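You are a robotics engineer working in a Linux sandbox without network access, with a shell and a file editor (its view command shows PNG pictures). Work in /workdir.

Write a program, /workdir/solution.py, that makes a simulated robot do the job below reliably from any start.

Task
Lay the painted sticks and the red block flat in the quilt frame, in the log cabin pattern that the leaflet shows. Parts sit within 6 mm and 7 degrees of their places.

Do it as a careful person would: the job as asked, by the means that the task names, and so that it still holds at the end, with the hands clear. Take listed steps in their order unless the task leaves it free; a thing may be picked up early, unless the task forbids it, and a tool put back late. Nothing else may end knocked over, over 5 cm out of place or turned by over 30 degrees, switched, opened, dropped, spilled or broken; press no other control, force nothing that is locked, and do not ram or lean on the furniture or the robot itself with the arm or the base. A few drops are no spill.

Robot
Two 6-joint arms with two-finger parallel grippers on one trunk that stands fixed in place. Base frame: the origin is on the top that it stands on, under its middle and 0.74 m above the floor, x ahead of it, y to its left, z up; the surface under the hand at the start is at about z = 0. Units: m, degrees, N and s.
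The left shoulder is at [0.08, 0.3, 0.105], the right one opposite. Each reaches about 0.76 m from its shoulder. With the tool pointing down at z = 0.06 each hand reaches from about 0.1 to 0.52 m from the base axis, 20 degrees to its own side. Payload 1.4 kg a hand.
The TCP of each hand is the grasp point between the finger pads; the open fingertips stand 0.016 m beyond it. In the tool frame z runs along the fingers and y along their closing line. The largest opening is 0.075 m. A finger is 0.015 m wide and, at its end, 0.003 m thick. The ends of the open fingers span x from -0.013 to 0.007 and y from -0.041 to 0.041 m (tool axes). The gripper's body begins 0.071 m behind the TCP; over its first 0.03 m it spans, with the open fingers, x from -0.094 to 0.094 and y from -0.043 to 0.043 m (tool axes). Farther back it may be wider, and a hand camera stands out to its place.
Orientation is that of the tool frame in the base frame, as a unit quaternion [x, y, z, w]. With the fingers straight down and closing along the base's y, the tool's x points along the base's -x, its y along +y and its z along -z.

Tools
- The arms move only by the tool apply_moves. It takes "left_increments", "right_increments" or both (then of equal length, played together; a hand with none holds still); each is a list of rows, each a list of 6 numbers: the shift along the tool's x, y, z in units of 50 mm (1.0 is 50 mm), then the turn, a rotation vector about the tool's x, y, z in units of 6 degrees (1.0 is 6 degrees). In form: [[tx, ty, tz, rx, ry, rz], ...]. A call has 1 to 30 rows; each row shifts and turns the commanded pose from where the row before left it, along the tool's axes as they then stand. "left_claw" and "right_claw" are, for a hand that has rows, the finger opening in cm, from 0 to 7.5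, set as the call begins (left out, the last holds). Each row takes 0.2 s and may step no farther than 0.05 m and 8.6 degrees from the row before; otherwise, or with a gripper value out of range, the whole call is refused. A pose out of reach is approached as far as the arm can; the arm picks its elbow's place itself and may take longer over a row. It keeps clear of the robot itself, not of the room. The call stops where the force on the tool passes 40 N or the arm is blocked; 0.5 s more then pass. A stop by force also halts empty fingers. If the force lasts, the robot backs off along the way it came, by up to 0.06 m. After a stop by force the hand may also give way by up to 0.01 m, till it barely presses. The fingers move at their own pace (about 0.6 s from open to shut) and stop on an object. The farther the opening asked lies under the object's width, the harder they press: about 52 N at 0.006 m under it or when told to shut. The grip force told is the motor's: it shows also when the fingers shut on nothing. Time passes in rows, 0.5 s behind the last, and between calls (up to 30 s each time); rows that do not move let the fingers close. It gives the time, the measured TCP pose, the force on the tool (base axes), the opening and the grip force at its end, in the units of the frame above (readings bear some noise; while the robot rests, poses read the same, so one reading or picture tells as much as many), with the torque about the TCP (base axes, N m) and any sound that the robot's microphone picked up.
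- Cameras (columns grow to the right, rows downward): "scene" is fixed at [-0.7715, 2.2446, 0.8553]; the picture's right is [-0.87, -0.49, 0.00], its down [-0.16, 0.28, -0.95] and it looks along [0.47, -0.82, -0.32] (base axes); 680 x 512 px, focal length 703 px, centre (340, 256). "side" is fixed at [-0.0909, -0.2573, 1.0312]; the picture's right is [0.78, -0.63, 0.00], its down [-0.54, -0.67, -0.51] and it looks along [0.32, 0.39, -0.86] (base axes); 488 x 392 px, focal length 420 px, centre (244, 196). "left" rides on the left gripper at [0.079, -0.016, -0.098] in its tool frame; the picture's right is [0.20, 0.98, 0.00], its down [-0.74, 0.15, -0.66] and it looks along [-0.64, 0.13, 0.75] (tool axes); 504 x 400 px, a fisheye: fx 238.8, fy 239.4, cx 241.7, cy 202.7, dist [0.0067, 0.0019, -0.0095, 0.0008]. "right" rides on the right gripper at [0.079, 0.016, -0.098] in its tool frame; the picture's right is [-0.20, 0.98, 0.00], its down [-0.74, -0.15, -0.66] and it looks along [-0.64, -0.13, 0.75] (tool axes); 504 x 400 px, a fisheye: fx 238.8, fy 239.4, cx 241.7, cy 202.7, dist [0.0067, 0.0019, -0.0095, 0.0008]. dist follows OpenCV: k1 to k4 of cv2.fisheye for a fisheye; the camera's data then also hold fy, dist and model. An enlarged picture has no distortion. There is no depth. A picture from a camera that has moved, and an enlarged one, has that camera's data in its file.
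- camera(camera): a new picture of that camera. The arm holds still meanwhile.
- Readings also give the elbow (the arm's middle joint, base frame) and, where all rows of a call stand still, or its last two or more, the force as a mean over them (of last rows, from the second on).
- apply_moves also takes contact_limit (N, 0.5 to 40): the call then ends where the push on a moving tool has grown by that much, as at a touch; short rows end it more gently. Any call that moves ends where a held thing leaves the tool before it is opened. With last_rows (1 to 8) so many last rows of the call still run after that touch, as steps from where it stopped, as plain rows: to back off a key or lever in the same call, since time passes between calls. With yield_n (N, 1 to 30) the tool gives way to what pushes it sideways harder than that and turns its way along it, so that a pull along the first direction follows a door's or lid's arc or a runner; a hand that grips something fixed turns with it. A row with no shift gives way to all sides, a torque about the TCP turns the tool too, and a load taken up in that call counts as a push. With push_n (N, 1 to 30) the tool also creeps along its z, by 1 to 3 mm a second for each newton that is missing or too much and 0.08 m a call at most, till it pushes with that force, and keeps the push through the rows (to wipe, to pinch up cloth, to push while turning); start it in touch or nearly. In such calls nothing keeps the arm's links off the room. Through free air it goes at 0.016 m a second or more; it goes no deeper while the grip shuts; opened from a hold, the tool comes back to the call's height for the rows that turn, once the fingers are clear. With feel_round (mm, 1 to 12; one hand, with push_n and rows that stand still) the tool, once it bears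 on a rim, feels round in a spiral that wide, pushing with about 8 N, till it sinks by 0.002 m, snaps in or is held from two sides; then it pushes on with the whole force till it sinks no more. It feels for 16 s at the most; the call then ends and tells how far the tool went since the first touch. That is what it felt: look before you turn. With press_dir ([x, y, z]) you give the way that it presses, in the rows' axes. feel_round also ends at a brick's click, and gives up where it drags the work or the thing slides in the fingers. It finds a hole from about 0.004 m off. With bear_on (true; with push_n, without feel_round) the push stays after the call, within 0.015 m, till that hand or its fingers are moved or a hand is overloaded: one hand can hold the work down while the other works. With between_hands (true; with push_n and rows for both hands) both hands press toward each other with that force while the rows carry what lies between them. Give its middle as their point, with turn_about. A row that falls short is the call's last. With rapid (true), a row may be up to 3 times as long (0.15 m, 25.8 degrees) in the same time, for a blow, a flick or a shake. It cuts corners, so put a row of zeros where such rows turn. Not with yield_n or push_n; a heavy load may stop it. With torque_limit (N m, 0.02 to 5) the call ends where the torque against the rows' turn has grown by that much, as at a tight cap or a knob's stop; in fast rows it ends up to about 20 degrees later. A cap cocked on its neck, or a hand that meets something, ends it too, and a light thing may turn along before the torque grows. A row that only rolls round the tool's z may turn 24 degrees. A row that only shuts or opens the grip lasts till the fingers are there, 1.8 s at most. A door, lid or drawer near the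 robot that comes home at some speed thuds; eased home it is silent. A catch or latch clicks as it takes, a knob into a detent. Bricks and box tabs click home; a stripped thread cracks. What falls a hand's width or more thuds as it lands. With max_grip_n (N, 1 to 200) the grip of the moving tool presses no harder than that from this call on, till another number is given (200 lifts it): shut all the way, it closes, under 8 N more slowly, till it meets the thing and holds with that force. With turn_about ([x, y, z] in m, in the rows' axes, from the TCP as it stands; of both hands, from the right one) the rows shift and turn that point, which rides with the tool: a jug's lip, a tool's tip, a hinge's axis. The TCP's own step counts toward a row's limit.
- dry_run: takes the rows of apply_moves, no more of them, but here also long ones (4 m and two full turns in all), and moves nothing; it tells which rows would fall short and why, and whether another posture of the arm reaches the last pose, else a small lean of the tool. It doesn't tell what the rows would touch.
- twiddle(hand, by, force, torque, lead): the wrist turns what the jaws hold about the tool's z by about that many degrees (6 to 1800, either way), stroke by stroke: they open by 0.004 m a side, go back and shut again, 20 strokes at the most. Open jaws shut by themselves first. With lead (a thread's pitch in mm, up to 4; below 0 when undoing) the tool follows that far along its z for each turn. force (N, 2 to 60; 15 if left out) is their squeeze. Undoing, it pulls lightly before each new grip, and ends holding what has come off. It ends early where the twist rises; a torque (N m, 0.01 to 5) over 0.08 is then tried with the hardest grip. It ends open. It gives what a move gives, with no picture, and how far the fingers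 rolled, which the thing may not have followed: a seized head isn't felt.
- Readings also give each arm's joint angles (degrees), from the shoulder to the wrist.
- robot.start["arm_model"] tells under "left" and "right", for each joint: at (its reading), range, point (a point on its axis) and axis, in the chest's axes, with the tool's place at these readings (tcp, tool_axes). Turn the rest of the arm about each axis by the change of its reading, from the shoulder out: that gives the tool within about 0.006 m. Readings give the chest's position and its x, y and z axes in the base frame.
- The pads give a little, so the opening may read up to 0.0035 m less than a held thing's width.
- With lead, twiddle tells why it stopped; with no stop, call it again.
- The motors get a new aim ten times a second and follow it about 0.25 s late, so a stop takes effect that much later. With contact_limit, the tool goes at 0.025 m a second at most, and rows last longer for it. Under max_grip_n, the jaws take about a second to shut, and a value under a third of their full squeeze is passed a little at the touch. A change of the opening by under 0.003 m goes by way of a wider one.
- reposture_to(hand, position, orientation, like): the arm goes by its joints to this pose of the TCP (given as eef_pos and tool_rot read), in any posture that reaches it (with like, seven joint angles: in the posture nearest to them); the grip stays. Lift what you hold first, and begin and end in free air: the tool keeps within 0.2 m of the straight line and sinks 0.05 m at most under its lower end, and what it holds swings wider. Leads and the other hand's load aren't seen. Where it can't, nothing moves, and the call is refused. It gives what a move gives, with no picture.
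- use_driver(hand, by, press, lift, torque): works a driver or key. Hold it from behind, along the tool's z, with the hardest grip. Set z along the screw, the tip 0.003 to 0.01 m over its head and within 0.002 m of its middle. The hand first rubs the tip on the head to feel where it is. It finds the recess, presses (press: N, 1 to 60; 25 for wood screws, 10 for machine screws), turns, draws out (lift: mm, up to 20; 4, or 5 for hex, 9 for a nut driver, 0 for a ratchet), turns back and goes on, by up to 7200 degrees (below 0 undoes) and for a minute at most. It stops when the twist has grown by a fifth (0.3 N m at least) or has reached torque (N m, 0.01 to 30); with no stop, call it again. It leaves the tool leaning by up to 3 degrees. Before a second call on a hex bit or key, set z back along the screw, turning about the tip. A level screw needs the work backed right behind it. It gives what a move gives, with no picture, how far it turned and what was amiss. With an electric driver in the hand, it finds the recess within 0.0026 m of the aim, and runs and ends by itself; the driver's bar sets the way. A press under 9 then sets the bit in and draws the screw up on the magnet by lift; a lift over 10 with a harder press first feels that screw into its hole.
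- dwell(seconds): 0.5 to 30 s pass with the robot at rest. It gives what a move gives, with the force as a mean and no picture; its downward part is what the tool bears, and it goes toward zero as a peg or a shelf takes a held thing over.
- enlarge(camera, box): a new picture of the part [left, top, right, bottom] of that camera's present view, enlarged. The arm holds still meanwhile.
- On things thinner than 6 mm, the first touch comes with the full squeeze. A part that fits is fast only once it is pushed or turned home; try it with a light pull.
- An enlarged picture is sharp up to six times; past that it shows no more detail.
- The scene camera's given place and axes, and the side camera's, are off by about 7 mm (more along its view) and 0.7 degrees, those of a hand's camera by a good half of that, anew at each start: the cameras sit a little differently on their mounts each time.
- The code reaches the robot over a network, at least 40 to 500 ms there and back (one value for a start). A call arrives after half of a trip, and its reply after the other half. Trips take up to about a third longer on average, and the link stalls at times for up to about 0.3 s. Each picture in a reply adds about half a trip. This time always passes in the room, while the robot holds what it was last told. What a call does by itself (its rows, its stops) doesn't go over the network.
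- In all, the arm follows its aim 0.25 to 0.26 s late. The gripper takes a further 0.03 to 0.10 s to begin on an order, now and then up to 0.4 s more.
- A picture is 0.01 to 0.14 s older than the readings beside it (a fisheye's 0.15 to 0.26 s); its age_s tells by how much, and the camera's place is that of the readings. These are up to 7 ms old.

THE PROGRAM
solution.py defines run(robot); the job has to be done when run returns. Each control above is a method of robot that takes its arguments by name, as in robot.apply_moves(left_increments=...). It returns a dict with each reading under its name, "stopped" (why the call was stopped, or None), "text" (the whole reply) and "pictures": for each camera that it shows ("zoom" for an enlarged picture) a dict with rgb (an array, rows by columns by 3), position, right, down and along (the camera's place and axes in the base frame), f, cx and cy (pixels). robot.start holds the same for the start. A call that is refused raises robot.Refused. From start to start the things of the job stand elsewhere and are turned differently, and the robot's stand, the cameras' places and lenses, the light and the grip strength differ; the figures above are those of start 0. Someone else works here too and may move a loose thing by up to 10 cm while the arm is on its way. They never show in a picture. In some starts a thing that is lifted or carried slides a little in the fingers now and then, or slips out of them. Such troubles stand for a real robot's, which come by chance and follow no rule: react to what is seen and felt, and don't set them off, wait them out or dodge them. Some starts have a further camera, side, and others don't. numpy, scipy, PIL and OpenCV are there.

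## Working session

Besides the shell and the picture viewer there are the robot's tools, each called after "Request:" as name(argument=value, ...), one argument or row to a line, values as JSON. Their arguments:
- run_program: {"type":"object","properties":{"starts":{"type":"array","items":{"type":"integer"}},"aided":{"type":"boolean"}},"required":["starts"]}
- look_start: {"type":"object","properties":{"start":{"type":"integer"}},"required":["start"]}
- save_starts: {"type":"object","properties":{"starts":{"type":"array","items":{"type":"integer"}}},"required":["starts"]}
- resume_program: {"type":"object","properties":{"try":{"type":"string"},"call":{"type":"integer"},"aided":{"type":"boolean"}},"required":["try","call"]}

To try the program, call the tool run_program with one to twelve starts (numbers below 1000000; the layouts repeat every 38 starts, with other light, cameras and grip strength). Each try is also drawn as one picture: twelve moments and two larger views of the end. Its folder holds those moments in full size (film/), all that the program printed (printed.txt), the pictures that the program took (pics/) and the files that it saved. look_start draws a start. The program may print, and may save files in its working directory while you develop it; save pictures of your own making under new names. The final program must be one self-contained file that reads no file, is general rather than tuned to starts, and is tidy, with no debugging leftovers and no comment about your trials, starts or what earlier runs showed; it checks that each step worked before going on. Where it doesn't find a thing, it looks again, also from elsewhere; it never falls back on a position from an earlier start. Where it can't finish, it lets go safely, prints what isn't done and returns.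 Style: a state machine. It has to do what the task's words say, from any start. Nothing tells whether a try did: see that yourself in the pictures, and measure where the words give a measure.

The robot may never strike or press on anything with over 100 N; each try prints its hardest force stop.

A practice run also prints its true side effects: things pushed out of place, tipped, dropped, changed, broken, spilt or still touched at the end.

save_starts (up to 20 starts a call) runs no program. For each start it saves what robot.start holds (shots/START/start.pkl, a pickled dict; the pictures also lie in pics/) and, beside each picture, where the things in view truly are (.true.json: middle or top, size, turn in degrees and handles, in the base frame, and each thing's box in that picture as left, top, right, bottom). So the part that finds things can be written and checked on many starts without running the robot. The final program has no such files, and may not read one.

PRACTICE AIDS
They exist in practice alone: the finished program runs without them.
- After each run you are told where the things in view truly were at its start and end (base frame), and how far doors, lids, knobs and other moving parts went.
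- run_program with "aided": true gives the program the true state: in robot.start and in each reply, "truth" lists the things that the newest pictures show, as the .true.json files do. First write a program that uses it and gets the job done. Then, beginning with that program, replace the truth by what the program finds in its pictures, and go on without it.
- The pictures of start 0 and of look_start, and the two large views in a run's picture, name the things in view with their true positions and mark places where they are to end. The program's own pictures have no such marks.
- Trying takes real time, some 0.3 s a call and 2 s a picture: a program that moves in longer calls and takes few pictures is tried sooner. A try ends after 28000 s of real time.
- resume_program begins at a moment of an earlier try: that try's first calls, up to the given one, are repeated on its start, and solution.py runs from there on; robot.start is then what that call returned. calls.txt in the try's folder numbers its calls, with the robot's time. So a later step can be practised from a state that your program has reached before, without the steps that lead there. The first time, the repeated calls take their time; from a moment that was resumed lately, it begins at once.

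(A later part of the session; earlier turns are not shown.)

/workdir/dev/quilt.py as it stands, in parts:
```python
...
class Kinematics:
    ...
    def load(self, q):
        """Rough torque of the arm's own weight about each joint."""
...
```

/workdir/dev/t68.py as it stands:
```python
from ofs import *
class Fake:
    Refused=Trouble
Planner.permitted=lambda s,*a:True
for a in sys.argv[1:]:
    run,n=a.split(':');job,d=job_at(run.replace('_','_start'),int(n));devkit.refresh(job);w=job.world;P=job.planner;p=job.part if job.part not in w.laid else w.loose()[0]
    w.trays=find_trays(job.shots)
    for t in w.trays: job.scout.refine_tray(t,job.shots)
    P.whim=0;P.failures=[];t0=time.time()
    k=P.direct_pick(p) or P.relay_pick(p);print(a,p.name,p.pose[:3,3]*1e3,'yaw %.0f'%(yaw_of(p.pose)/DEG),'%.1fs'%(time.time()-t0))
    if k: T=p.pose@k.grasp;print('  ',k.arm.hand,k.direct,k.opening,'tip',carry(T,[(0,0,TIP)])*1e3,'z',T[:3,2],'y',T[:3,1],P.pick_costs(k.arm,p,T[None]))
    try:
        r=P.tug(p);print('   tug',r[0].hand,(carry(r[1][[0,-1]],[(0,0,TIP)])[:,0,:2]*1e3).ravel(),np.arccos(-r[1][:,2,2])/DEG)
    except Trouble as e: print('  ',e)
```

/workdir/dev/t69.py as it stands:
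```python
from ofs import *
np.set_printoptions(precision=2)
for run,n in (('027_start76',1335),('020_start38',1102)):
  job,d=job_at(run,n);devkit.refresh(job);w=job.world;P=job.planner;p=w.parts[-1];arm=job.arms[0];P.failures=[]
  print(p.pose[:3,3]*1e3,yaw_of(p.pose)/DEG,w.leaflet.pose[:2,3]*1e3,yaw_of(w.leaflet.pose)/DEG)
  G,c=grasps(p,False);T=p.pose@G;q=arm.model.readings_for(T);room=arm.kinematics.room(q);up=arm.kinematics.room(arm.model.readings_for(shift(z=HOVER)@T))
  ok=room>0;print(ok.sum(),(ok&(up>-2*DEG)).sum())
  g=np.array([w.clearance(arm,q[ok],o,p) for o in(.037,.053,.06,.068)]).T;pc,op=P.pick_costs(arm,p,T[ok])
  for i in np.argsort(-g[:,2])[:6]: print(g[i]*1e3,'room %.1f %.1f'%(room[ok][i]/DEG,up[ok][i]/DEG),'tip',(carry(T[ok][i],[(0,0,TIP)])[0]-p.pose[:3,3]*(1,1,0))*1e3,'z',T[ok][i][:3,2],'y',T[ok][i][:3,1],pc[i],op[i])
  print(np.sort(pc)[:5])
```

View /workdir/runs/029_start72/pics/000_side.png

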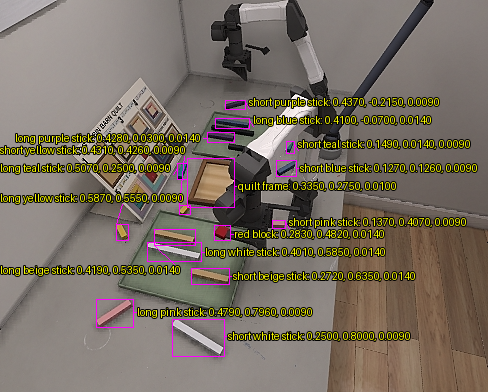

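```bash
cd /workdir; ls runs/029_start72 runs/029_start72/pics; ls shots | head -50
```

```text
runs/029_start72:
pics

runs/029_start72/pics:
000_left.json
000_left.png
000_right.json
000_right.png
000_scene.json
000_scene.png
000_side.json
000_side.png
0
1
10
11
12
13
14
15
16
17
18
19
2
20
21
22
23
24
25
26
27
28
29
3
30
31
32
33
34
35
36
37
38
39
4
5
6
7
8
9
```

```bash
cd /workdir; ls v | head -100; ls runs | head -5; ls runs | wc -l; df -h /workdir | tail -1; du -sh runs
```

```text
a.png
b.png
c.png
leaf.png
leaf0.png
leaf1.png
003_start3
004_start9
005_start13
005_start7
005_start9
91
/dev/vda        252G   13G   69G  16% /
11G	runs
```

View /workdir/v/leaf.png

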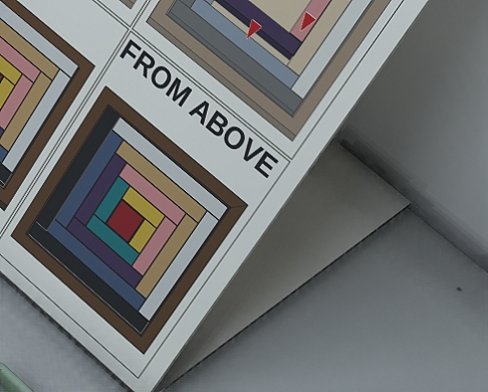

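View /workdir/v/leaf0.png

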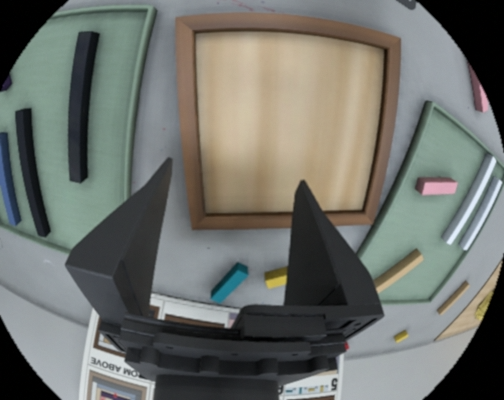

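```bash
cd /workdir; cat src/p75_scout.py
```

```text
# --------------------------------------------------------------------------- finding things

def spread(x, y, z, roll, pitch, yaw):
    """How unsure a guess is, in mm and degrees."""
    return np.r_[MM * np.array([x, y, z]), DEG * np.array([roll, pitch, yaw])]


def squared(part, hold):
    """A part's pose in the tool, with y across the pads, once they have centred it and turned it flat."""
    if part.is_block and abs(hold[1, 0]) > abs(hold[1, 1]):
        hold = hold @ turn(2, np.pi / 2)
    side = hold[:3, 1] * np.sign(hold[1, 1])
    out = from_vector(np.r_[0, 0, 0, np.cross(side, (0, 1, 0))]) @ hold
    out[1, 3] = 0.0
    return out


def mean_of(values, weights):
    """The weighted mean of each row's finite values."""
    weights = weights * np.isfinite(values)
    return (np.nan_to_num(values) * weights).sum(-1) / (weights.sum(-1) + 1e-6)


def median_of(values, weights):
    order = np.argsort(values)
    return values[order[np.searchsorted(np.cumsum(weights[order]), weights.sum() / 2)]]


class Scout:
    """Turns pictures into beliefs about where the things are."""

    def __init__(self, world):
        self.world = world

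    def sight_frame(self, shot, picture, rough=False):
        """Search the whole picture for the frame."""
        frame = self.world.frame
        guesses = [guess for guess in picture.guesses(frame, 0.0, 6 * MM) if guess[0] > 0.05]
        for score, guess in sorted(guesses, key=lambda guess: -guess[0])[:2]:
            if np.linalg.norm(guess[:3, 3] - picture.camera[:3, 3]) < 0.55 and guess[0, 3] < 0.5:
                doubt, reach = (spread(40, 40, 25, 4, 4, 8), 40) if rough else (spread(20, 20, 3, 0.8, 0.8, 5), 15)
                fit = picture.fit(frame, guess, doubt, reach, shot.screens + self.held_solids())
                if fit.firm(0.55) if self.world.laid else fit.good():
                    return Sighting(frame, shot, picture, fit, 0.0, score)

    def held_solids(self):
        return [solid for arm in self.world.arms if arm.held for solid in arm.held.solids(arm.tool @ arm.hold)]

    def place_frame(self, pose, heading=0.0):
        """Believe in this pose of the frame; while it is empty, any side may be taken for the first."""
        world = self.world
        world.frame.pose = pose @ turn(2, heading + wrap(yaw_of(pose) - heading, world.frame.period) - yaw_of(pose))
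        if world.frame_home is None or np.abs(to_vector(inv(world.frame_home) @ world.frame.pose)[:2]).max() > 0.03:
            world.frame_home = world.frame.pose

    def track_frame(self, shot, picture):
        """Refresh the frame's pose; tells whether the picture shows it well enough."""
        world = self.world
        guess = flat_pose(*world.frame.pose[:2, 3], yaw_of(world.frame.pose))
        others = world.thing_solids(world.frame, *[arm.held for arm in world.arms]) + self.held_solids()
        fit = picture.fit(world.frame, guess, spread(6, 6, 1.2, 0.5, 0.5, 3), 12, shot.screens + others)
        found = fit if fit.firm(0.62) else self.sight_frame(shot, picture) or fit.firm(0.45) and fit
        if found:
            self.place_frame(found.pose, yaw_of(guess))
        return bool(found)

    def refine_tray(self, tray, shots):
        """Move a tray to where most of the close views show its rim."""
        views = [(shot, shot.picture()) for shot in shots]
        for reach in (16, 8):
            fits = [picture.fit(tray, tray.pose, spread(8, 8, 0.6, 0.2, 0.2, 2), reach, shot.screens)
                    for shot, picture in views]
            moves = np.array([to_vector(inv(tray.pose) @ fit.pose) for fit in fits])
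            weights = np.sqrt([np.abs(np.diag(fit.weight)) for fit in fits])
            tray.pose = tray.pose @ flat_pose(*(median_of(moves[:, k], weights[:, k]) for k in (0, 1, 5)))

    def sight_parts(self, shot, picture, parts):
        """Search the whole picture for parts that lie flat; a patch counts for one part only."""
        world, eye, found = self.world, picture.camera[:3, 3], []
        screens = shot.screens + world.thing_solids(*world.trays, *world.parts)
        for part in parts:
            for score, guess in picture.guesses(part, part.rest + TRAY_FLOOR / 2, 2.5 * MM):
                if score < 0.12 or np.linalg.norm(guess[:3, 3] - eye) > 0.6:
                    continue
                height = part.rest + world.floor(guess[:3, 3])
                guess[:3, 3] += (guess[:3, 3] - eye) * (height - guess[2, 3]) / (guess[2, 3] + part.rest - eye[2])
                guess[2, 3] = height
                fit = picture.fit(part, guess, spread(4, 4, 2.5, 0.6, 0.6, 4), 5, screens)
                if any(laid.covers(fit.pose[:3, 3], world.frame.pose @ laid.slot) for laid in world.laid):
                    continue
                if part.paint == FLOOR_PAINT and world.frame.covers(fit.pose[:3, 3]):
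                    continue
                if fit.good(4, 0.8) or fit.good(3, 0.7) and world.in_lane(part, fit.pose):
                    score = picture.agreement(part, fit.pose[None], 2.5 * MM)[0] * fit.support.min()
                    found.append(Sighting(part, shot, picture, fit, height, max(score, 0.01)))
        return [each for each in found if not any(
            other.score > each.score and other.thing.paint == each.thing.paint
            and other.thing.covers(each.pose[:3, 3], other.pose) for other in found)]

    def believe(self, part):
        """Settle on the place that most of the part's sightings agree on; gives those sightings."""
        if not part.sightings:
            part.pose = None
            return []
        centres = np.array([each.pose[:3, 3] for each in part.sightings])
        agree = np.linalg.norm(centres[:, None] - centres, axis=-1) < 15 * MM
        votes = agree @ [each.merit for each in part.sightings]
        backers = list(itertools.compress(part.sightings, agree[votes.argmax()]))
        part.pose = max(backers, key=lambda each: each.merit).pose
        return backers

    def doubt(self, part):
        """Give up the place believed in."""
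        backers = self.believe(part)
        part.sightings = [each for each in part.sightings if each not in backers]
        self.believe(part)

    def scan(self, shot, picture):
        """Note all loose parts that the picture shows; what is seen from close by outweighs the past."""
        held = [arm.held for arm in self.world.arms]
        found = self.sight_parts(shot, picture, [part for part in self.world.loose() if part not in held])
        for sighting in found:
            for older in sighting.thing.sightings:
                older.merit *= 0.05 if sighting.range < 0.3 else 0.7
            sighting.thing.sightings.append(sighting)
            sighting.thing.askew = False
            self.believe(sighting.thing)
        return [sighting.thing for sighting in found]

    def track_part(self, shot, picture, part, guess):
        """Look for the part close to a guess; tells whether it is there."""
        others = shot.screens + self.world.thing_solids(part)
        fit = picture.fit(part, guess, spread(3, 3, 2, 1, 1, 3), 7, others)
        found = fit.good(3, 0.7) or fit.good(2, 0.85) and part.paint == DARK_PAINT
        if found:
            part.pose = fit.pose
        return found

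    def match(self, part, poses, views):
        """How well the part's box in each pose fits its paint in all views, and keeps out of other things."""
        edges = np.array([signs for signs in itertools.product((-1, 0, 1), repeat=3) if np.count_nonzero(signs) == 2])
        signs = np.repeat(edges, 6, 0)
        unit = signs + (signs == 0) * np.tile(np.linspace(-0.9, 0.9, 6), len(edges))[:, None]
        inner, outer = (carry(poses, unit * part.half + signs * step) for step in (-2.5 * MM, 2.5 * MM))
        lit = np.where((poses[:, None, 2, :3] * signs).max(-1) > 0.6, 1, 0.1)
        total, weight = 0.0, 4.0
        for picture, paint in views:
            eyes = (inv(poses) @ picture.camera)[:, None, :3, 3]
            rim = (signs * eyes > part.half).sum(-1) == 1
            inside, outside = (sample(paint, picture.project(points)) for points in (inner, outer))
            near = np.isfinite(inside).mean(1) ** 2 / (eyes[:, 0] ** 2).sum(-1)
            total = total + near * (mean_of(inside, lit) - mean_of(outside, rim))
            weight = weight + near
        sunk = np.minimum(distances(inner, self.world.thing_solids(part), 0.0), inner[..., 2] - self.world.floor(inner))
        return total / weight + 100 * sunk.mean(1) + 20 * sunk.min(1)

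    def hunt(self, part, views, misses, random):
        """Find the part in several views however it lies, by breeding poses from its patches of paint.
        Places that have proved empty are left out. Gives the best match and its pose."""
        poses = np.reshape([pose for _, picture in views for height in (12 * MM, 30 * MM)
                            for score, pose in picture.guesses(part, height, 2.5 * MM) if score > 0.03], (-1, 4, 4))
        for place in misses:
            poses = poses[np.linalg.norm(poses[:, :3, 3] - place, axis=1) > 0.04]
        if not len(poses):
            return 0.0, None
        views = [(picture, picture.share_of(part.paint)) for _, picture in views]
        scales = np.r_[6 * MM, 6 * MM, 6 * MM, 12 * MM / part.half[[1, 0]], 4 * MM / part.half[0]]
        for keep, scale in zip(np.geomspace(200, 8, 12).astype(int), np.geomspace(1, 0.1, 12)):
            steps = scale * scales * random.normal(size=(1500, 6)) * (random.random((1500, 6)) < 0.7)
            poses = np.vstack([poses, poses[random.integers(len(poses), size=len(steps))] @ from_vector(steps)])
            matches = self.match(part, poses, views)
            poses = poses[np.argsort(-matches)[:keep]]
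        alike = poses[0] @ turn(0, np.arange(0, 2 * np.pi, np.pi if part.is_block else np.pi / 2))
        return matches.max(), alike[alike[:, 2, 2].argmax()]

    def paint_in_slots(self, picture):
        """For some spots (columns) on each part's slot (rows), whether the part's paint shows there."""
        shown = []
        for part in self.world.parts:
            spots = np.vstack([spine(part) + (0, side * (part.half[1] - 5 * MM), part.half[2]) for side in (-1, 1)])
            pixels = picture.project(carry(self.world.frame.pose @ part.slot, spots))
            shown.append(sample(picture.share_of(part.paint), pixels[None])[0] > 0.3)
        return np.array(shown)

    def track_hold(self, arm, picture):
        """Refresh how the held part sits in the fingers, where it may have slid or drooped."""
        part, eye, guess = arm.held, picture.camera[:3, 3], arm.tool @ arm.hold
        outlines = [Outline(*part.half, part.paint, ROUNDING, depth) for depth in (0.0, SECTION)]
        shape = Thing(part.name, outlines, part.boxes)
        # Its edges cannot be told from its twin's; a small copy of that, close to the eye, blanks them out.
        twins = [(shift(*0.8 * (eye - pose[:3, 3])) @ pose, 0.2 * (half + 3 * MM))
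                 for other in self.world.parts if other.paint == part.paint and other is not part
                 for pose, half in other.solids()]
        fit = picture.fit(shape, guess, spread(3, 0.7, 0.7, 0.7, 0.6, 0.6), 6, twins)
        slid = picture.fit(shape, guess, spread(10, 1, 2, 1, 6, 1), 20, twins)
        if slid.good(3, 0.65) and slid.support.sum() > fit.support.sum() + 0.8:
            fit = slid
        if fit.good(2, 0.55):
            arm.hold = inv(arm.tool) @ fit.pose

    def view_quality(self, arm, readings, points, opening):
        """How well the camera shows each point (columns) from each posture (rows), from 0 to 1."""
        model = arm.model
        cameras = model.tool(readings) @ model.mount()
        pixels = model.lens.project(carry(inv(cameras), points))
        covered = cv2.dilate(model.blind_spot(opening).astype(np.float32), np.ones((9, 9)), borderValue=1)
        rays = cameras[:, None, :3, 3] - points
        ranges = np.linalg.norm(rays, axis=-1)
        return (sample(covered, pixels) < 0.5) * np.minimum(0.25 / ranges, 1) * np.sqrt(np.abs(rays[..., 2]) / ranges)
```

```bash
cd /workdir; python - <<'E'
import json,glob
out=[]
for s in range(38):
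    f=sorted(glob.glob(f'shots/{s}/**/*.true.json',recursive=True))
    for x in f:
        d=json.load(open(x))
        th=d if isinstance(d,list) else d.get('things',d)
        fr=[t for t in th if 'frame' in t['name']]
        if fr:
            out.append((s,fr[0].get('turn',fr[0].get('turn_deg')) if ('turn' in fr[0] or 'turn_deg' in fr[0]) else fr[0]));break
print(out[:38])
E
cat src/p70_world.py; cat dev/ofs.py
```

```text
[(0, {'name': 'quilt frame', 'centre': [0.278, 0.299, 0.01], 'size': [0.213, 0.213, 0.02], 'yaw': 15.0, 'tilt': 0, 'foot_top_z': [0.0, 0.02], 'box': [87, -56, 478, 144]}), (1, {'name': 'quilt frame', 'centre': [0.213, 0.009, 0.01], 'size': [0.213, 0.213, 0.02], 'yaw': 94.0, 'tilt': 0, 'foot_top_z': [0.0, 0.02], 'box': [-6, -49, 123, 74]}), (2, {'name': 'quilt frame', 'centre': [0.368, 0.24, 0.01], 'size': [0.213, 0.213, 0.02], 'yaw': 167.0, 'tilt': 0, 'foot_top_z': [0.0, 0.02], 'box': [38, -57, 393, 209]}), (3, {'name': 'quilt frame', 'centre': [0.252, 0.303, 0.01], 'size': [0.213, 0.213, 0.02], 'yaw': -90.0, 'tilt': 0, 'foot_top_z': [0.0, 0.02], 'box': [-27, 20, 134, 233]}), (4, {'name': 'quilt frame', 'centre': [0.315, 0.26, 0.01], 'size': [0.213, 0.213, 0.02], 'yaw': -91.0, 'tilt': 0, 'foot_top_z': [0.0, 0.02], 'box': [33, -47, 436, 176]}), (5, {'name': 'quilt frame', 'centre': [0.209, 0.096, 0.01], 'size': [0.213, 0.213, 0.02], 'yaw': -10.0, 'tilt': 0, 'foot_top_z': [0.0, 0.02], 'box': [-11, 14, 38, 90]}), (6, {'name': 'quilt frame', 'centre': [0.308, 0.214, 0.01], 'size': [0.213, 0.213, 0.02], 'yaw': -90.0, 'tilt': 0, 'foot_top_z': [0.0, 0.02], 'box': [-27, 10, 132, 218]}), (7, {'name': 'quilt frame', 'centre': [0.33, -0.121, 0.01], 'size': [0.213, 0.213, 0.02], 'yaw': -95.0, 'tilt': 0, 'foot_top_z': [0.0, 0.02], 'box': [-22, 49, 21, 136]}),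 (8, {'name': 'quilt frame', 'centre': [0.282, 0.226, 0.01], 'size': [0.213, 0.213, 0.02], 'yaw': -90.0, 'tilt': 0, 'foot_top_z': [0.0, 0.02], 'box': [-28, -16, 149, 204]}), (9, {'name': 'quilt frame', 'centre': [0.313, 0.086, 0.01], 'size': [0.213, 0.213, 0.02], 'yaw': -88.0, 'tilt': 0, 'foot_top_z': [0.0, 0.02], 'box': [-25, -63, 188, 162]}), (10, {'name': 'quilt frame', 'centre': [0.328, 0.299, 0.01], 'size': [0.213, 0.213, 0.02], 'yaw': -90.0, 'tilt': 0, 'foot_top_z': [0.0, 0.02], 'box': [3, 160, 128, 283]}), (11, {'name': 'quilt frame', 'centre': [0.311, 0.288, 0.01], 'size': [0.213, 0.213, 0.02], 'yaw': -88.0, 'tilt': 0, 'foot_top_z': [0.0, 0.02], 'box': [-16, 73, 137, 242]}), (12, {'name': 'quilt frame', 'centre': [0.278, 0.277, 0.01], 'size': [0.213, 0.213, 0.02], 'yaw': 4.0, 'tilt': 0, 'foot_top_z': [0.0, 0.02], 'box': [-27, 31, 145, 222]}), (13, {'name': 'quilt frame', 'centre': [0.217, 0.103, 0.01], 'size': [0.213, 0.213, 0.02], 'yaw': 93.0, 'tilt': 0, 'foot_top_z': [0.0, 0.02], 'box': [-14, -64, 192, 99]}), (14, {'name': 'quilt frame', 'centre': [0.313, 0.083, 0.01], 'size': [0.213, 0.213, 0.02], 'yaw': -95.0, 'tilt': 0, 'foot_top_z': [0.0, 0.02], 'box': [-23, -39, 98, 141]}), (15, {'name': 'quilt frame', 'centre': [0.312, 0.218, 0.01], 'size': [0.213, 0.213, 0.02], 'yaw': -93.0, 'tilt': 0, 'foot_top_z': [0.0, 0.02], 'box': [4, -57, 393, 172]}), (16, {'name': 'quilt frame', 'centre': [0.292, 0.163, 0.01], 'size': [0.213, 0.213, 0.02], 'yaw': 176.0, 'tilt': 0, 'foot_top_z': [0.0, 0.02], 'box': [-27, -3, 98, 207]}), (17, {'name': 'quilt frame', 'centre': [0.238, 0.2, 0.01], 'size': [0.213, 0.213, 0.02], 'yaw': 7.0, 'tilt': 0, 'foot_top_z': [0.0, 0.02], 'box': [9, -61, 351, 106]}), (18, {'name': 'quilt frame', 'centre': [0.327, 0.287, 0.01], 'size': [0.213, 0.213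, 0.02], 'yaw': -90.0, 'tilt': 0, 'foot_top_z': [0.0, 0.02], 'box': [72, -53, 456, 183]}), (19, {'name': 'quilt frame', 'centre': [0.314, 0.267, 0.01], 'size': [0.213, 0.213, 0.02], 'yaw': -176.0, 'tilt': 0, 'foot_top_z': [0.0, 0.02], 'box': [-24, 53, 140, 242]}), (20, {'name': 'quilt frame', 'centre': [0.311, 0.247, 0.01], 'size': [0.213, 0.213, 0.02], 'yaw': -95.0, 'tilt': 0, 'foot_top_z': [0.0, 0.02], 'box': [28, -47, 437, 169]}), (21, {'name': 'quilt frame', 'centre': [0.315, 0.173, 0.01], 'size': [0.213, 0.213, 0.02], 'yaw': -89.0, 'tilt': 0, 'foot_top_z': [0.0, 0.02], 'box': [-19, -66, 300, 167]}), (22, {'name': 'quilt frame', 'centre': [0.302, 0.223, 0.01], 'size': [0.213, 0.213, 0.02], 'yaw': -88.0, 'tilt': 0, 'foot_top_z': [0.0, 0.02], 'box': [-27, 12, 131, 219]}), (23, {'name': 'quilt frame', 'centre': [0.399, 0.203, 0.01], 'size': [0.213, 0.213, 0.02], 'yaw': -92.0, 'tilt': 0, 'foot_top_z': [0.0, 0.02], 'box': [6, -37, 307, 222]}), (24, {'name': 'quilt frame', 'centre': [0.318, 0.275, 0.01], 'size': [0.213, 0.213, 0.02], 'yaw': -90.0, 'tilt': 0, 'foot_top_z': [0.0, 0.02], 'box': [-13, 94, 128, 252]}), (25, {'name': 'quilt frame', 'centre': [0.314, 0.168, 0.01], 'size': [0.213, 0.213, 0.02], 'yaw': -89.0, 'tilt': 0, 'foot_top_z': [0.0, 0.02], 'box': [-27, 42, 94, 227]}), (26, {'name': 'quilt frame', 'centre': [0.265, 0.245, 0.01], 'size': [0.213, 0.213, 0.02], 'yaw': -90.0, 'tilt': 0, 'foot_top_z': [0.0, 0.02], 'box': [24, -49, 427, 138]}), (27, {'name': 'quilt frame', 'centre': [0.32, 0.179, 0.01], 'size': [0.213, 0.213, 0.02], 'yaw': -86.0, 'tilt': 0, 'foot_top_z': [0.0, 0.02], 'box': [-22, -67, 276, 168]}), (28, {'name': 'quilt frame', 'centre': [0.327, 0.186, 0.01], 'size': [0.213, 0.213, 0.02], 'yaw': -92.0, 'tilt': 0, 'foot_top_z': [0.0, 0.02], 'box': [-27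, 12, 122, 224]}), (29, {'name': 'quilt frame', 'centre': [0.315, 0.195, 0.01], 'size': [0.213, 0.213, 0.02], 'yaw': -90.0, 'tilt': 0, 'foot_top_z': [0.0, 0.02], 'box': [3, -60, 373, 169]}), (30, {'name': 'quilt frame', 'centre': [0.35, -0.115, 0.01], 'size': [0.213, 0.213, 0.02], 'yaw': 99.0, 'tilt': 0, 'foot_top_z': [0.0, 0.02], 'box': [-23, -2, 67, 143]}), (31, {'name': 'quilt frame', 'centre': [0.312, 0.178, 0.01], 'size': [0.213, 0.213, 0.02], 'yaw': -91.0, 'tilt': 0, 'foot_top_z': [0.0, 0.02], 'box': [-27, 31, 102, 226]}), (32, {'name': 'quilt frame', 'centre': [0.312, 0.079, 0.01], 'size': [0.213, 0.213, 0.02], 'yaw': -93.0, 'tilt': 0, 'foot_top_z': [0.0, 0.02], 'box': [-26, -62, 180, 163]}), (33, {'name': 'quilt frame', 'centre': [0.359, 0.29, 0.01], 'size': [0.213, 0.213, 0.02], 'yaw': -92.0, 'tilt': 0, 'foot_top_z': [0.0, 0.02], 'box': [-8, 87, 139, 254]}), (34, {'name': 'quilt frame', 'centre': [0.335, 0.275, 0.01], 'size': [0.213, 0.213, 0.02], 'yaw': 4.0, 'tilt': 0, 'foot_top_z': [0.0, 0.02], 'box': [-6, 135, 113, 269]}), (35, {'name': 'quilt frame', 'centre': [0.275, 0.302, 0.01], 'size': [0.213, 0.213, 0.02], 'yaw': -96.0, 'tilt': 0, 'foot_top_z': [0.0, 0.02], 'box': [-27, 42, 94, 234]}), (36, {'name': 'quilt frame', 'centre': [0.232, 0.124, 0.01], 'size': [0.213, 0.213, 0.02], 'yaw': -88.0, 'tilt': 0, 'foot_top_z': [0.0, 0.02], 'box': [-14, -67, 227, 102]}), (37, {'name': 'quilt frame', 'centre': [0.329, 0.302, 0.01], 'size': [0.213, 0.213, 0.02], 'yaw': -95.0, 'tilt': 0, 'foot_top_z': [0.0, 0.02], 'box': [-25, 137, 81, 269]})]
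# --------------------------------------------------------------------------- the table

# Points on a finger's skin (from its inner face outward) and on the gripper's body and camera.
FINGER_SKIN = MM * np.array([(x, y, z) for z, back, front, thick in [
    (16, -5, 7, 3), (11, -9, 7.5, 3.7), (6, -14, 8, 4.4), (-2, -21, 9, 5.5), (-13, -30, 10, 7),
    (-32, -30, 12, 14), (-52, -30, 14, 22)] for x in np.linspace(back, front, 4) for y in (0, thick)])
HAND_SKIN = MM * np.vstack([np.stack(grid(*axes), -1) for axes in [
    (np.linspace(-94, 20, 5), (-45, -22, 0, 22, 45), [-71]), ((-94, -37, 20), (-45, 45), (-110, -150)),
    ((68, 100), (-40, -20, 0, 20, 40), [-85]), ([100], (-40, 0, 40), [-130])]])
FAR = 30 * MM
# The foot of the robot's trunk, and the mast that leans back from it.
TRUNK = [(turn(2, k * np.pi / 3), MM * np.array([54, 31, 100])) for k in range(3)] + [
    (shift(-0.012, 0, 0.1) @ turn(1, -18 * DEG) @ shift(z=0.3), np.array([0.03, 0.03, 0.3]))]


def distances(points, solids, far=FAR):
    """Each point's distance from the nearest box, negative inside, and no more than far."""
    flat = points.reshape(-1, 3)
    nearest = np.full(len(flat), far)
    low, high = flat.min(0), flat.max(0)
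    columns = flat.T.copy()
    for pose, half in solids:
        centre, extent = pose[:3, 3], np.abs(pose[:3, :3]) @ half + far
        if np.all(centre + extent > low) and np.all(centre - extent < high):
            near = np.flatnonzero(np.abs(columns[1] - centre[1]) < extent[1])
            for axis in (2, 0):
                near = near[np.abs(columns[axis, near] - centre[axis]) < extent[axis]]
            beyond = np.abs((flat[near] - centre) @ pose[:3, :3]) - half
            gap = np.linalg.norm(np.maximum(beyond, 0), axis=1) + np.minimum(beyond.max(1), 0)
            nearest[near] = np.minimum(nearest[near], gap)
    return nearest.reshape(points.shape[:-1])


def spine(part, count=9):
    """Points along the middle of a part; it reaches part.half[1] beyond them."""
    return np.outer(np.linspace(-1, 1, count), (part.half[0] - part.half[1] / 2, 0, 0))


class World:
    """What is known of the table: the things on it and the room that the hands have."""

    def __init__(self, arms):
        self.arms, self.frame, self.parts = arms, make_frame(), make_parts()
        self.trays, self.leaflet, self.laid, self.frame_home = [], None, [], None
        tools = np.array([arm.tool[:3, 3] for arm in arms])
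        self.start_area = np.array([tools.min(0), tools.max(0)]) + [(-0.11,), (0.11,)]

    def loose(self):
        return [part for part in self.parts if part not in self.laid]

    def things(self):
        return [thing for thing in (self.frame, self.leaflet, *self.trays, *self.loose())
                if thing and thing.pose is not None]

    def set_laid(self, parts):
        pose, self.laid, self.frame = self.frame.pose, parts, make_frame(parts)
        self.frame.pose = pose

    def offset(self, part, pose):
        """A pose's shift and turn from the part's slot, in the slot's axes."""
        offset = inv(self.frame.pose @ part.slot) @ pose
        return to_vector(offset @ turn(2, wrap(yaw_of(offset), part.period) - yaw_of(offset)))

    def in_lane(self, part, pose):
        """Whether the part is the next one, and lies so that pushing and pressing will get it home."""
        along, gap, height, _, _, yaw = self.offset(part, pose)
        return (part is self.loose()[0] and abs(along) < 4 * MM and abs(yaw) < 12 * DEG and height < 14 * MM
                and -7 * MM < gap < self.leeway(part) + 4 * MM)

    def leeway(self, part):
        """How far from its wall a part can lie, with all parts before it in their slots."""
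        ring, side = divmod(self.parts.index(part), 4)
        return 0.0 if part.is_block else (9 - 2 * ring - side // 2) * MODULE

    def floor(self, points):
        """The height that a part rests on at these points."""
        height = np.zeros(points.shape[:-1])
        for thing, level in [(tray, TRAY_FLOOR) for tray in self.trays] + [(self.frame, FRAME_FLOOR)]:
            if thing.pose is not None:
                height = np.where(thing.covers(points), level, height)
        return height

    def thing_solids(self, *ignored):
        return [solid for thing in self.things() if thing not in ignored for solid in thing.solids()]

    def robot_solids(self, arm, guarded=False):
        """The robot's trunk and stands, and its other arm where that rests while this one works."""
        other, = (each for each in self.arms if each is not arm)
        links = [(pose, half + 25 * MM * guarded) for pose, half in other.link_solids(other.rest)]
        return TRUNK + arm.stand_solids(guarded) + other.stand_solids(guarded) + links

    def solids(self, arm, *ignored):
        """Everything that the arm must keep clear of."""
        return self.thing_solids(arm.held, *ignored) + self.robot_solids(arm, guarded=True)

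    def borders(self, points):
        """How far points lie within the area that is known to be open: that round the things."""
        corners = np.vstack([self.start_area] + [
            carry(pose, box_corners(half)) + (0, side, 0) for thing in self.things()
            for pose, half in thing.solids() for side in (-0.14, 0.14)])
        ahead = self.leaflet.pose[0, 3] + 0.2 if self.leaflet else self.start_area[1, 0]
        return np.min([points[..., 2], ahead - points[..., 0], points[..., 1] - corners[:, 1].min(),
                       corners[:, 1].max() - points[..., 1]], 0)

    def clearance(self, arm, readings, opening, *ignored):
        """The least gap between the arm and its surroundings, for each set of joint readings."""
        tools = arm.model.tool(readings)
        openings = np.broadcast_to(opening, len(readings))[:, None, None]
        fingers = (FINGER_SKIN + openings * (0, 0.5, 0))[:, None] * np.array([[(1, -1, 1)], [(1, 1, 1)]])
        _, elbow, forearm, wrist, _ = (frame[:, None, :3, 3] for frame in arm.kinematics.frames(readings))
        links = np.hstack([elbow + np.linspace(0, 1, 5)[:, None] * (forearm - elbow), wrist])
        bulges = np.vstack([np.eye(3), -np.eye(3)]) * 0.04
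        groups = [(carry(tools, fingers.reshape(len(tools), -1, 3)), 0.0), (carry(tools, HAND_SKIN), 5 * MM),
                  ((links[:, :, None] + bulges).reshape(len(tools), -1, 3), 5 * MM)]
        points = np.hstack([group for group, _ in groups])
        margins = np.concatenate([np.full(group.shape[1], margin) for group, margin in groups])
        gaps = np.minimum(distances(points, self.solids(arm, *ignored)), self.borders(points)) - margins
        lowest = points[np.arange(len(points)), points[..., 2].argmin(1)]
        return np.minimum(gaps.min(1), lowest[:, 2] - self.floor(lowest))

    def room(self, arm, readings, opening):
        """The clearance, counting what the arm holds as well; that may droop."""
        gaps = self.clearance(arm, readings, opening)
        if arm.held:
            load = carry(arm.model.tool(readings) @ arm.hold, spine(arm.held))
            around = np.minimum(distances(load, self.solids(arm), 2 * FAR), self.borders(load))
            droop = 0.1 * np.linalg.norm(carry(arm.hold, spine(arm.held)), axis=1)
            gaps = np.minimum(gaps, (around - droop).min(1) - arm.held.half[1])
        return gaps

    def route(self, arm, goal):
        """Waypoints to the goal that keep the arm and its load clear of everything."""
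        start, tight = arm.readings, []
        detours = [[[], [arm.raised(end, 0.05)], [arm.raised(end, 0.04), arm.tucked(end)],
                    [arm.raised(end, 0.015), arm.tucked(end)],
                    [arm.raised(end, 0.03), arm.tucked(end), arm.tucked(end * (0.6, 1, 1, 1, 1, 0))]]
                   for end in (start, goal)]
        for first, last in sorted(itertools.product(range(5), repeat=2), key=sum):
            waypoints = np.array(detours[0][first] + detours[1][last][::-1] + [goal])
            path = subdivide(np.vstack([start, waypoints]), 14)
            gaps = self.room(arm, path, arm.opening)
            tips = arm.model.tool(path)[:, :3, 3]
            ends = [gaps[k] - 2 * MM + 0.15 * np.linalg.norm(tips - tips[k], axis=1) for k in (0, -1)]
            lack = (np.min(ends + [np.full(len(path), 16 * MM)], 0) - gaps).max()
            if lack <= 0 and arm.allows(waypoints):
                return waypoints
            if 0 < lack < 12 * MM:
                tight.append((lack, waypoints))
        for _, waypoints in sorted(tight, key=lambda way: way[0]):
            if arm.allows(waypoints):
                return waypoints
        raise NoWay(f"the {arm.hand} arm has no free way")


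from lib import *
import devkit,quilt,os
def job_at(run,n):
    devkit.RGB.clear()
    d=glob.glob(f'/workdir/runs/{run}*')[0]+'/st/'
    f=max((f for f in glob.glob(d+'s*.pkl') if int(f.split('/s')[-1].split('_')[0])<=n),key=os.path.getmtime)
    return devkit.load(f)[2],d
def shot_at(job,d,n):
    s=pickle.load(open(d+f'l{n}.shot','rb'));rgb=cv2.imread(d+f'l{n}.png')[...,::-1].copy()
    arm=next(a for a in job.arms if a.hand==s['hand']);arm.readings,arm.trend,arm.opening=s['readings'],s['trend'],s['opening']
    sh=Shot(arm.model,rgb,s['readings'],s['trend'],s['opening'],s['screens']);sh.truth=s['truth'];return arm,sh,sh.picture()
```

```bash
cd /workdir/dev; time python t69.py; time python t68.py 027_76:1335 020_38:1102
```

```text
[661.84 558.95   9.13] 47.05654117433495 [545.83 288.89] 2.0
441 364
[ 3.85  3.85  2.35 -1.65] room 6.8 -7.0 tip [ 5.32  5.72 15.37] z [ 0.74  0.03 -0.67] y [-0.04  1.   -0.  ] 42.262490455342025 0.0626
[ 0.85  0.85  0.85 -1.65] room 7.7 -4.0 tip [ 5.32  5.71 12.37] z [ 0.74  0.03 -0.67] y [-0.04  1.   -0.  ] 49.77202113245612 0.0626
[-2.15 -2.15 -2.15 -2.15] room 8.5 -1.8 tip [5.31 5.71 9.37] z [ 0.74  0.03 -0.67] y [-0.04  1.   -0.  ] inf 0.03660000000000001
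[-2.9 -2.9 -2.9 -2.9] room 3.6 -57.3 tip [-5.7   5.32 15.18] z [ 0.71  0.02 -0.71] y [-0.04  1.   -0.  ] inf 0.03660000000000001
[-1.17 -1.17 -3.17 -7.17] room 0.7 -57.3 tip [ 0.01  0.   12.17] z [ 0.71  0.02 -0.71] y [-0.04  1.   -0.  ] inf 0.03660000000000001
[-1.17 -1.17 -3.17 -7.17] room 0.7 -57.3 tip [ 0.01  0.   12.17] z [ 0.71  0.02 -0.71] y [-0.04  1.   -0.  ] inf 0.03660000000000001
[42.26 49.77   inf   inf   inf]
[661.04 557.59  10.49] 47.62885059286891 [545.83 288.89] 0.0
463 382
[ 1.63  1.63  1.63 -1.25] room 10.7 1.5 tip [ 5.25  5.76 13.76] z [ 0.74  0.03 -0.67] y [-0.05  1.    0.  ] 35.17421352414334 0.0626
[ 1.63  1.63  1.63 -1.25] room 9.9 -0.1 tip [ 5.25  5.76 16.76] z [ 0.74  0.03 -0.67] y [-0.05  1.    0.  ] 35.22254245560862 0.0626
[-1.07 -1.07 -1.07 -1.25] room 11.4 3.0 tip [ 5.26  5.76 10.76] z [ 0.74  0.03 -0.67] y [-0.05  1.    0.  ] inf 0.03660000000000001
[-1.85 -1.85 -1.85 -1.85] room 7.3 -7.7 tip [-5.77  5.25 16.53] z [ 0.71  0.03 -0.71] y [-0.05  1.    0.  ] inf 0.03660000000000001
[-1.75 -1.75 -2.93 -6.92] room 3.7 -57.3 tip [-0.   -0.   16.54] z [ 0.71  0.03 -0.71] y [-0.05  1.    0.  ] inf 0.03660000000000001
[-1.75 -1.75 -2.93 -6.92] room 3.7 -57.3 tip [-0.   -0.   16.54] z [ 0.71  0.03 -0.71] y [-0.05  1.    0.  ] inf 0.03660000000000001
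[35.17 35.22   inf   inf   inf]
027_76:1335 red block [661.8 558.9   9.1] yaw 47 1.7s
   left False 0.0626 tip [[667.2 564.7  15.4]] z [ 0.7  0.  -0.7] y [-0.  1. -0.] (array([42.3]), array([0.1]))
   tug left [649.5 532.5 646.6 612.4] [49.7 53.  56.4 53.  56.4 56.4]
020_38:1102 red block [661.  557.6  10.5] yaw 48 1.8s
   left False 0.0626 tip [[666.3 563.4  13.8]] z [ 0.7  0.  -0.7] y [-0.  1.  0.] (array([35.2]), array([0.1]))
   tug left [649.  531.  646.4 585.9] [48.8 52.2 52.2 52.2 52.2 52.2]
real	0m3.731s
user	0m2.621s
sys	0m0.569s

real	0m33.463s
user	0m35.774s
sys	0m0.589s
```

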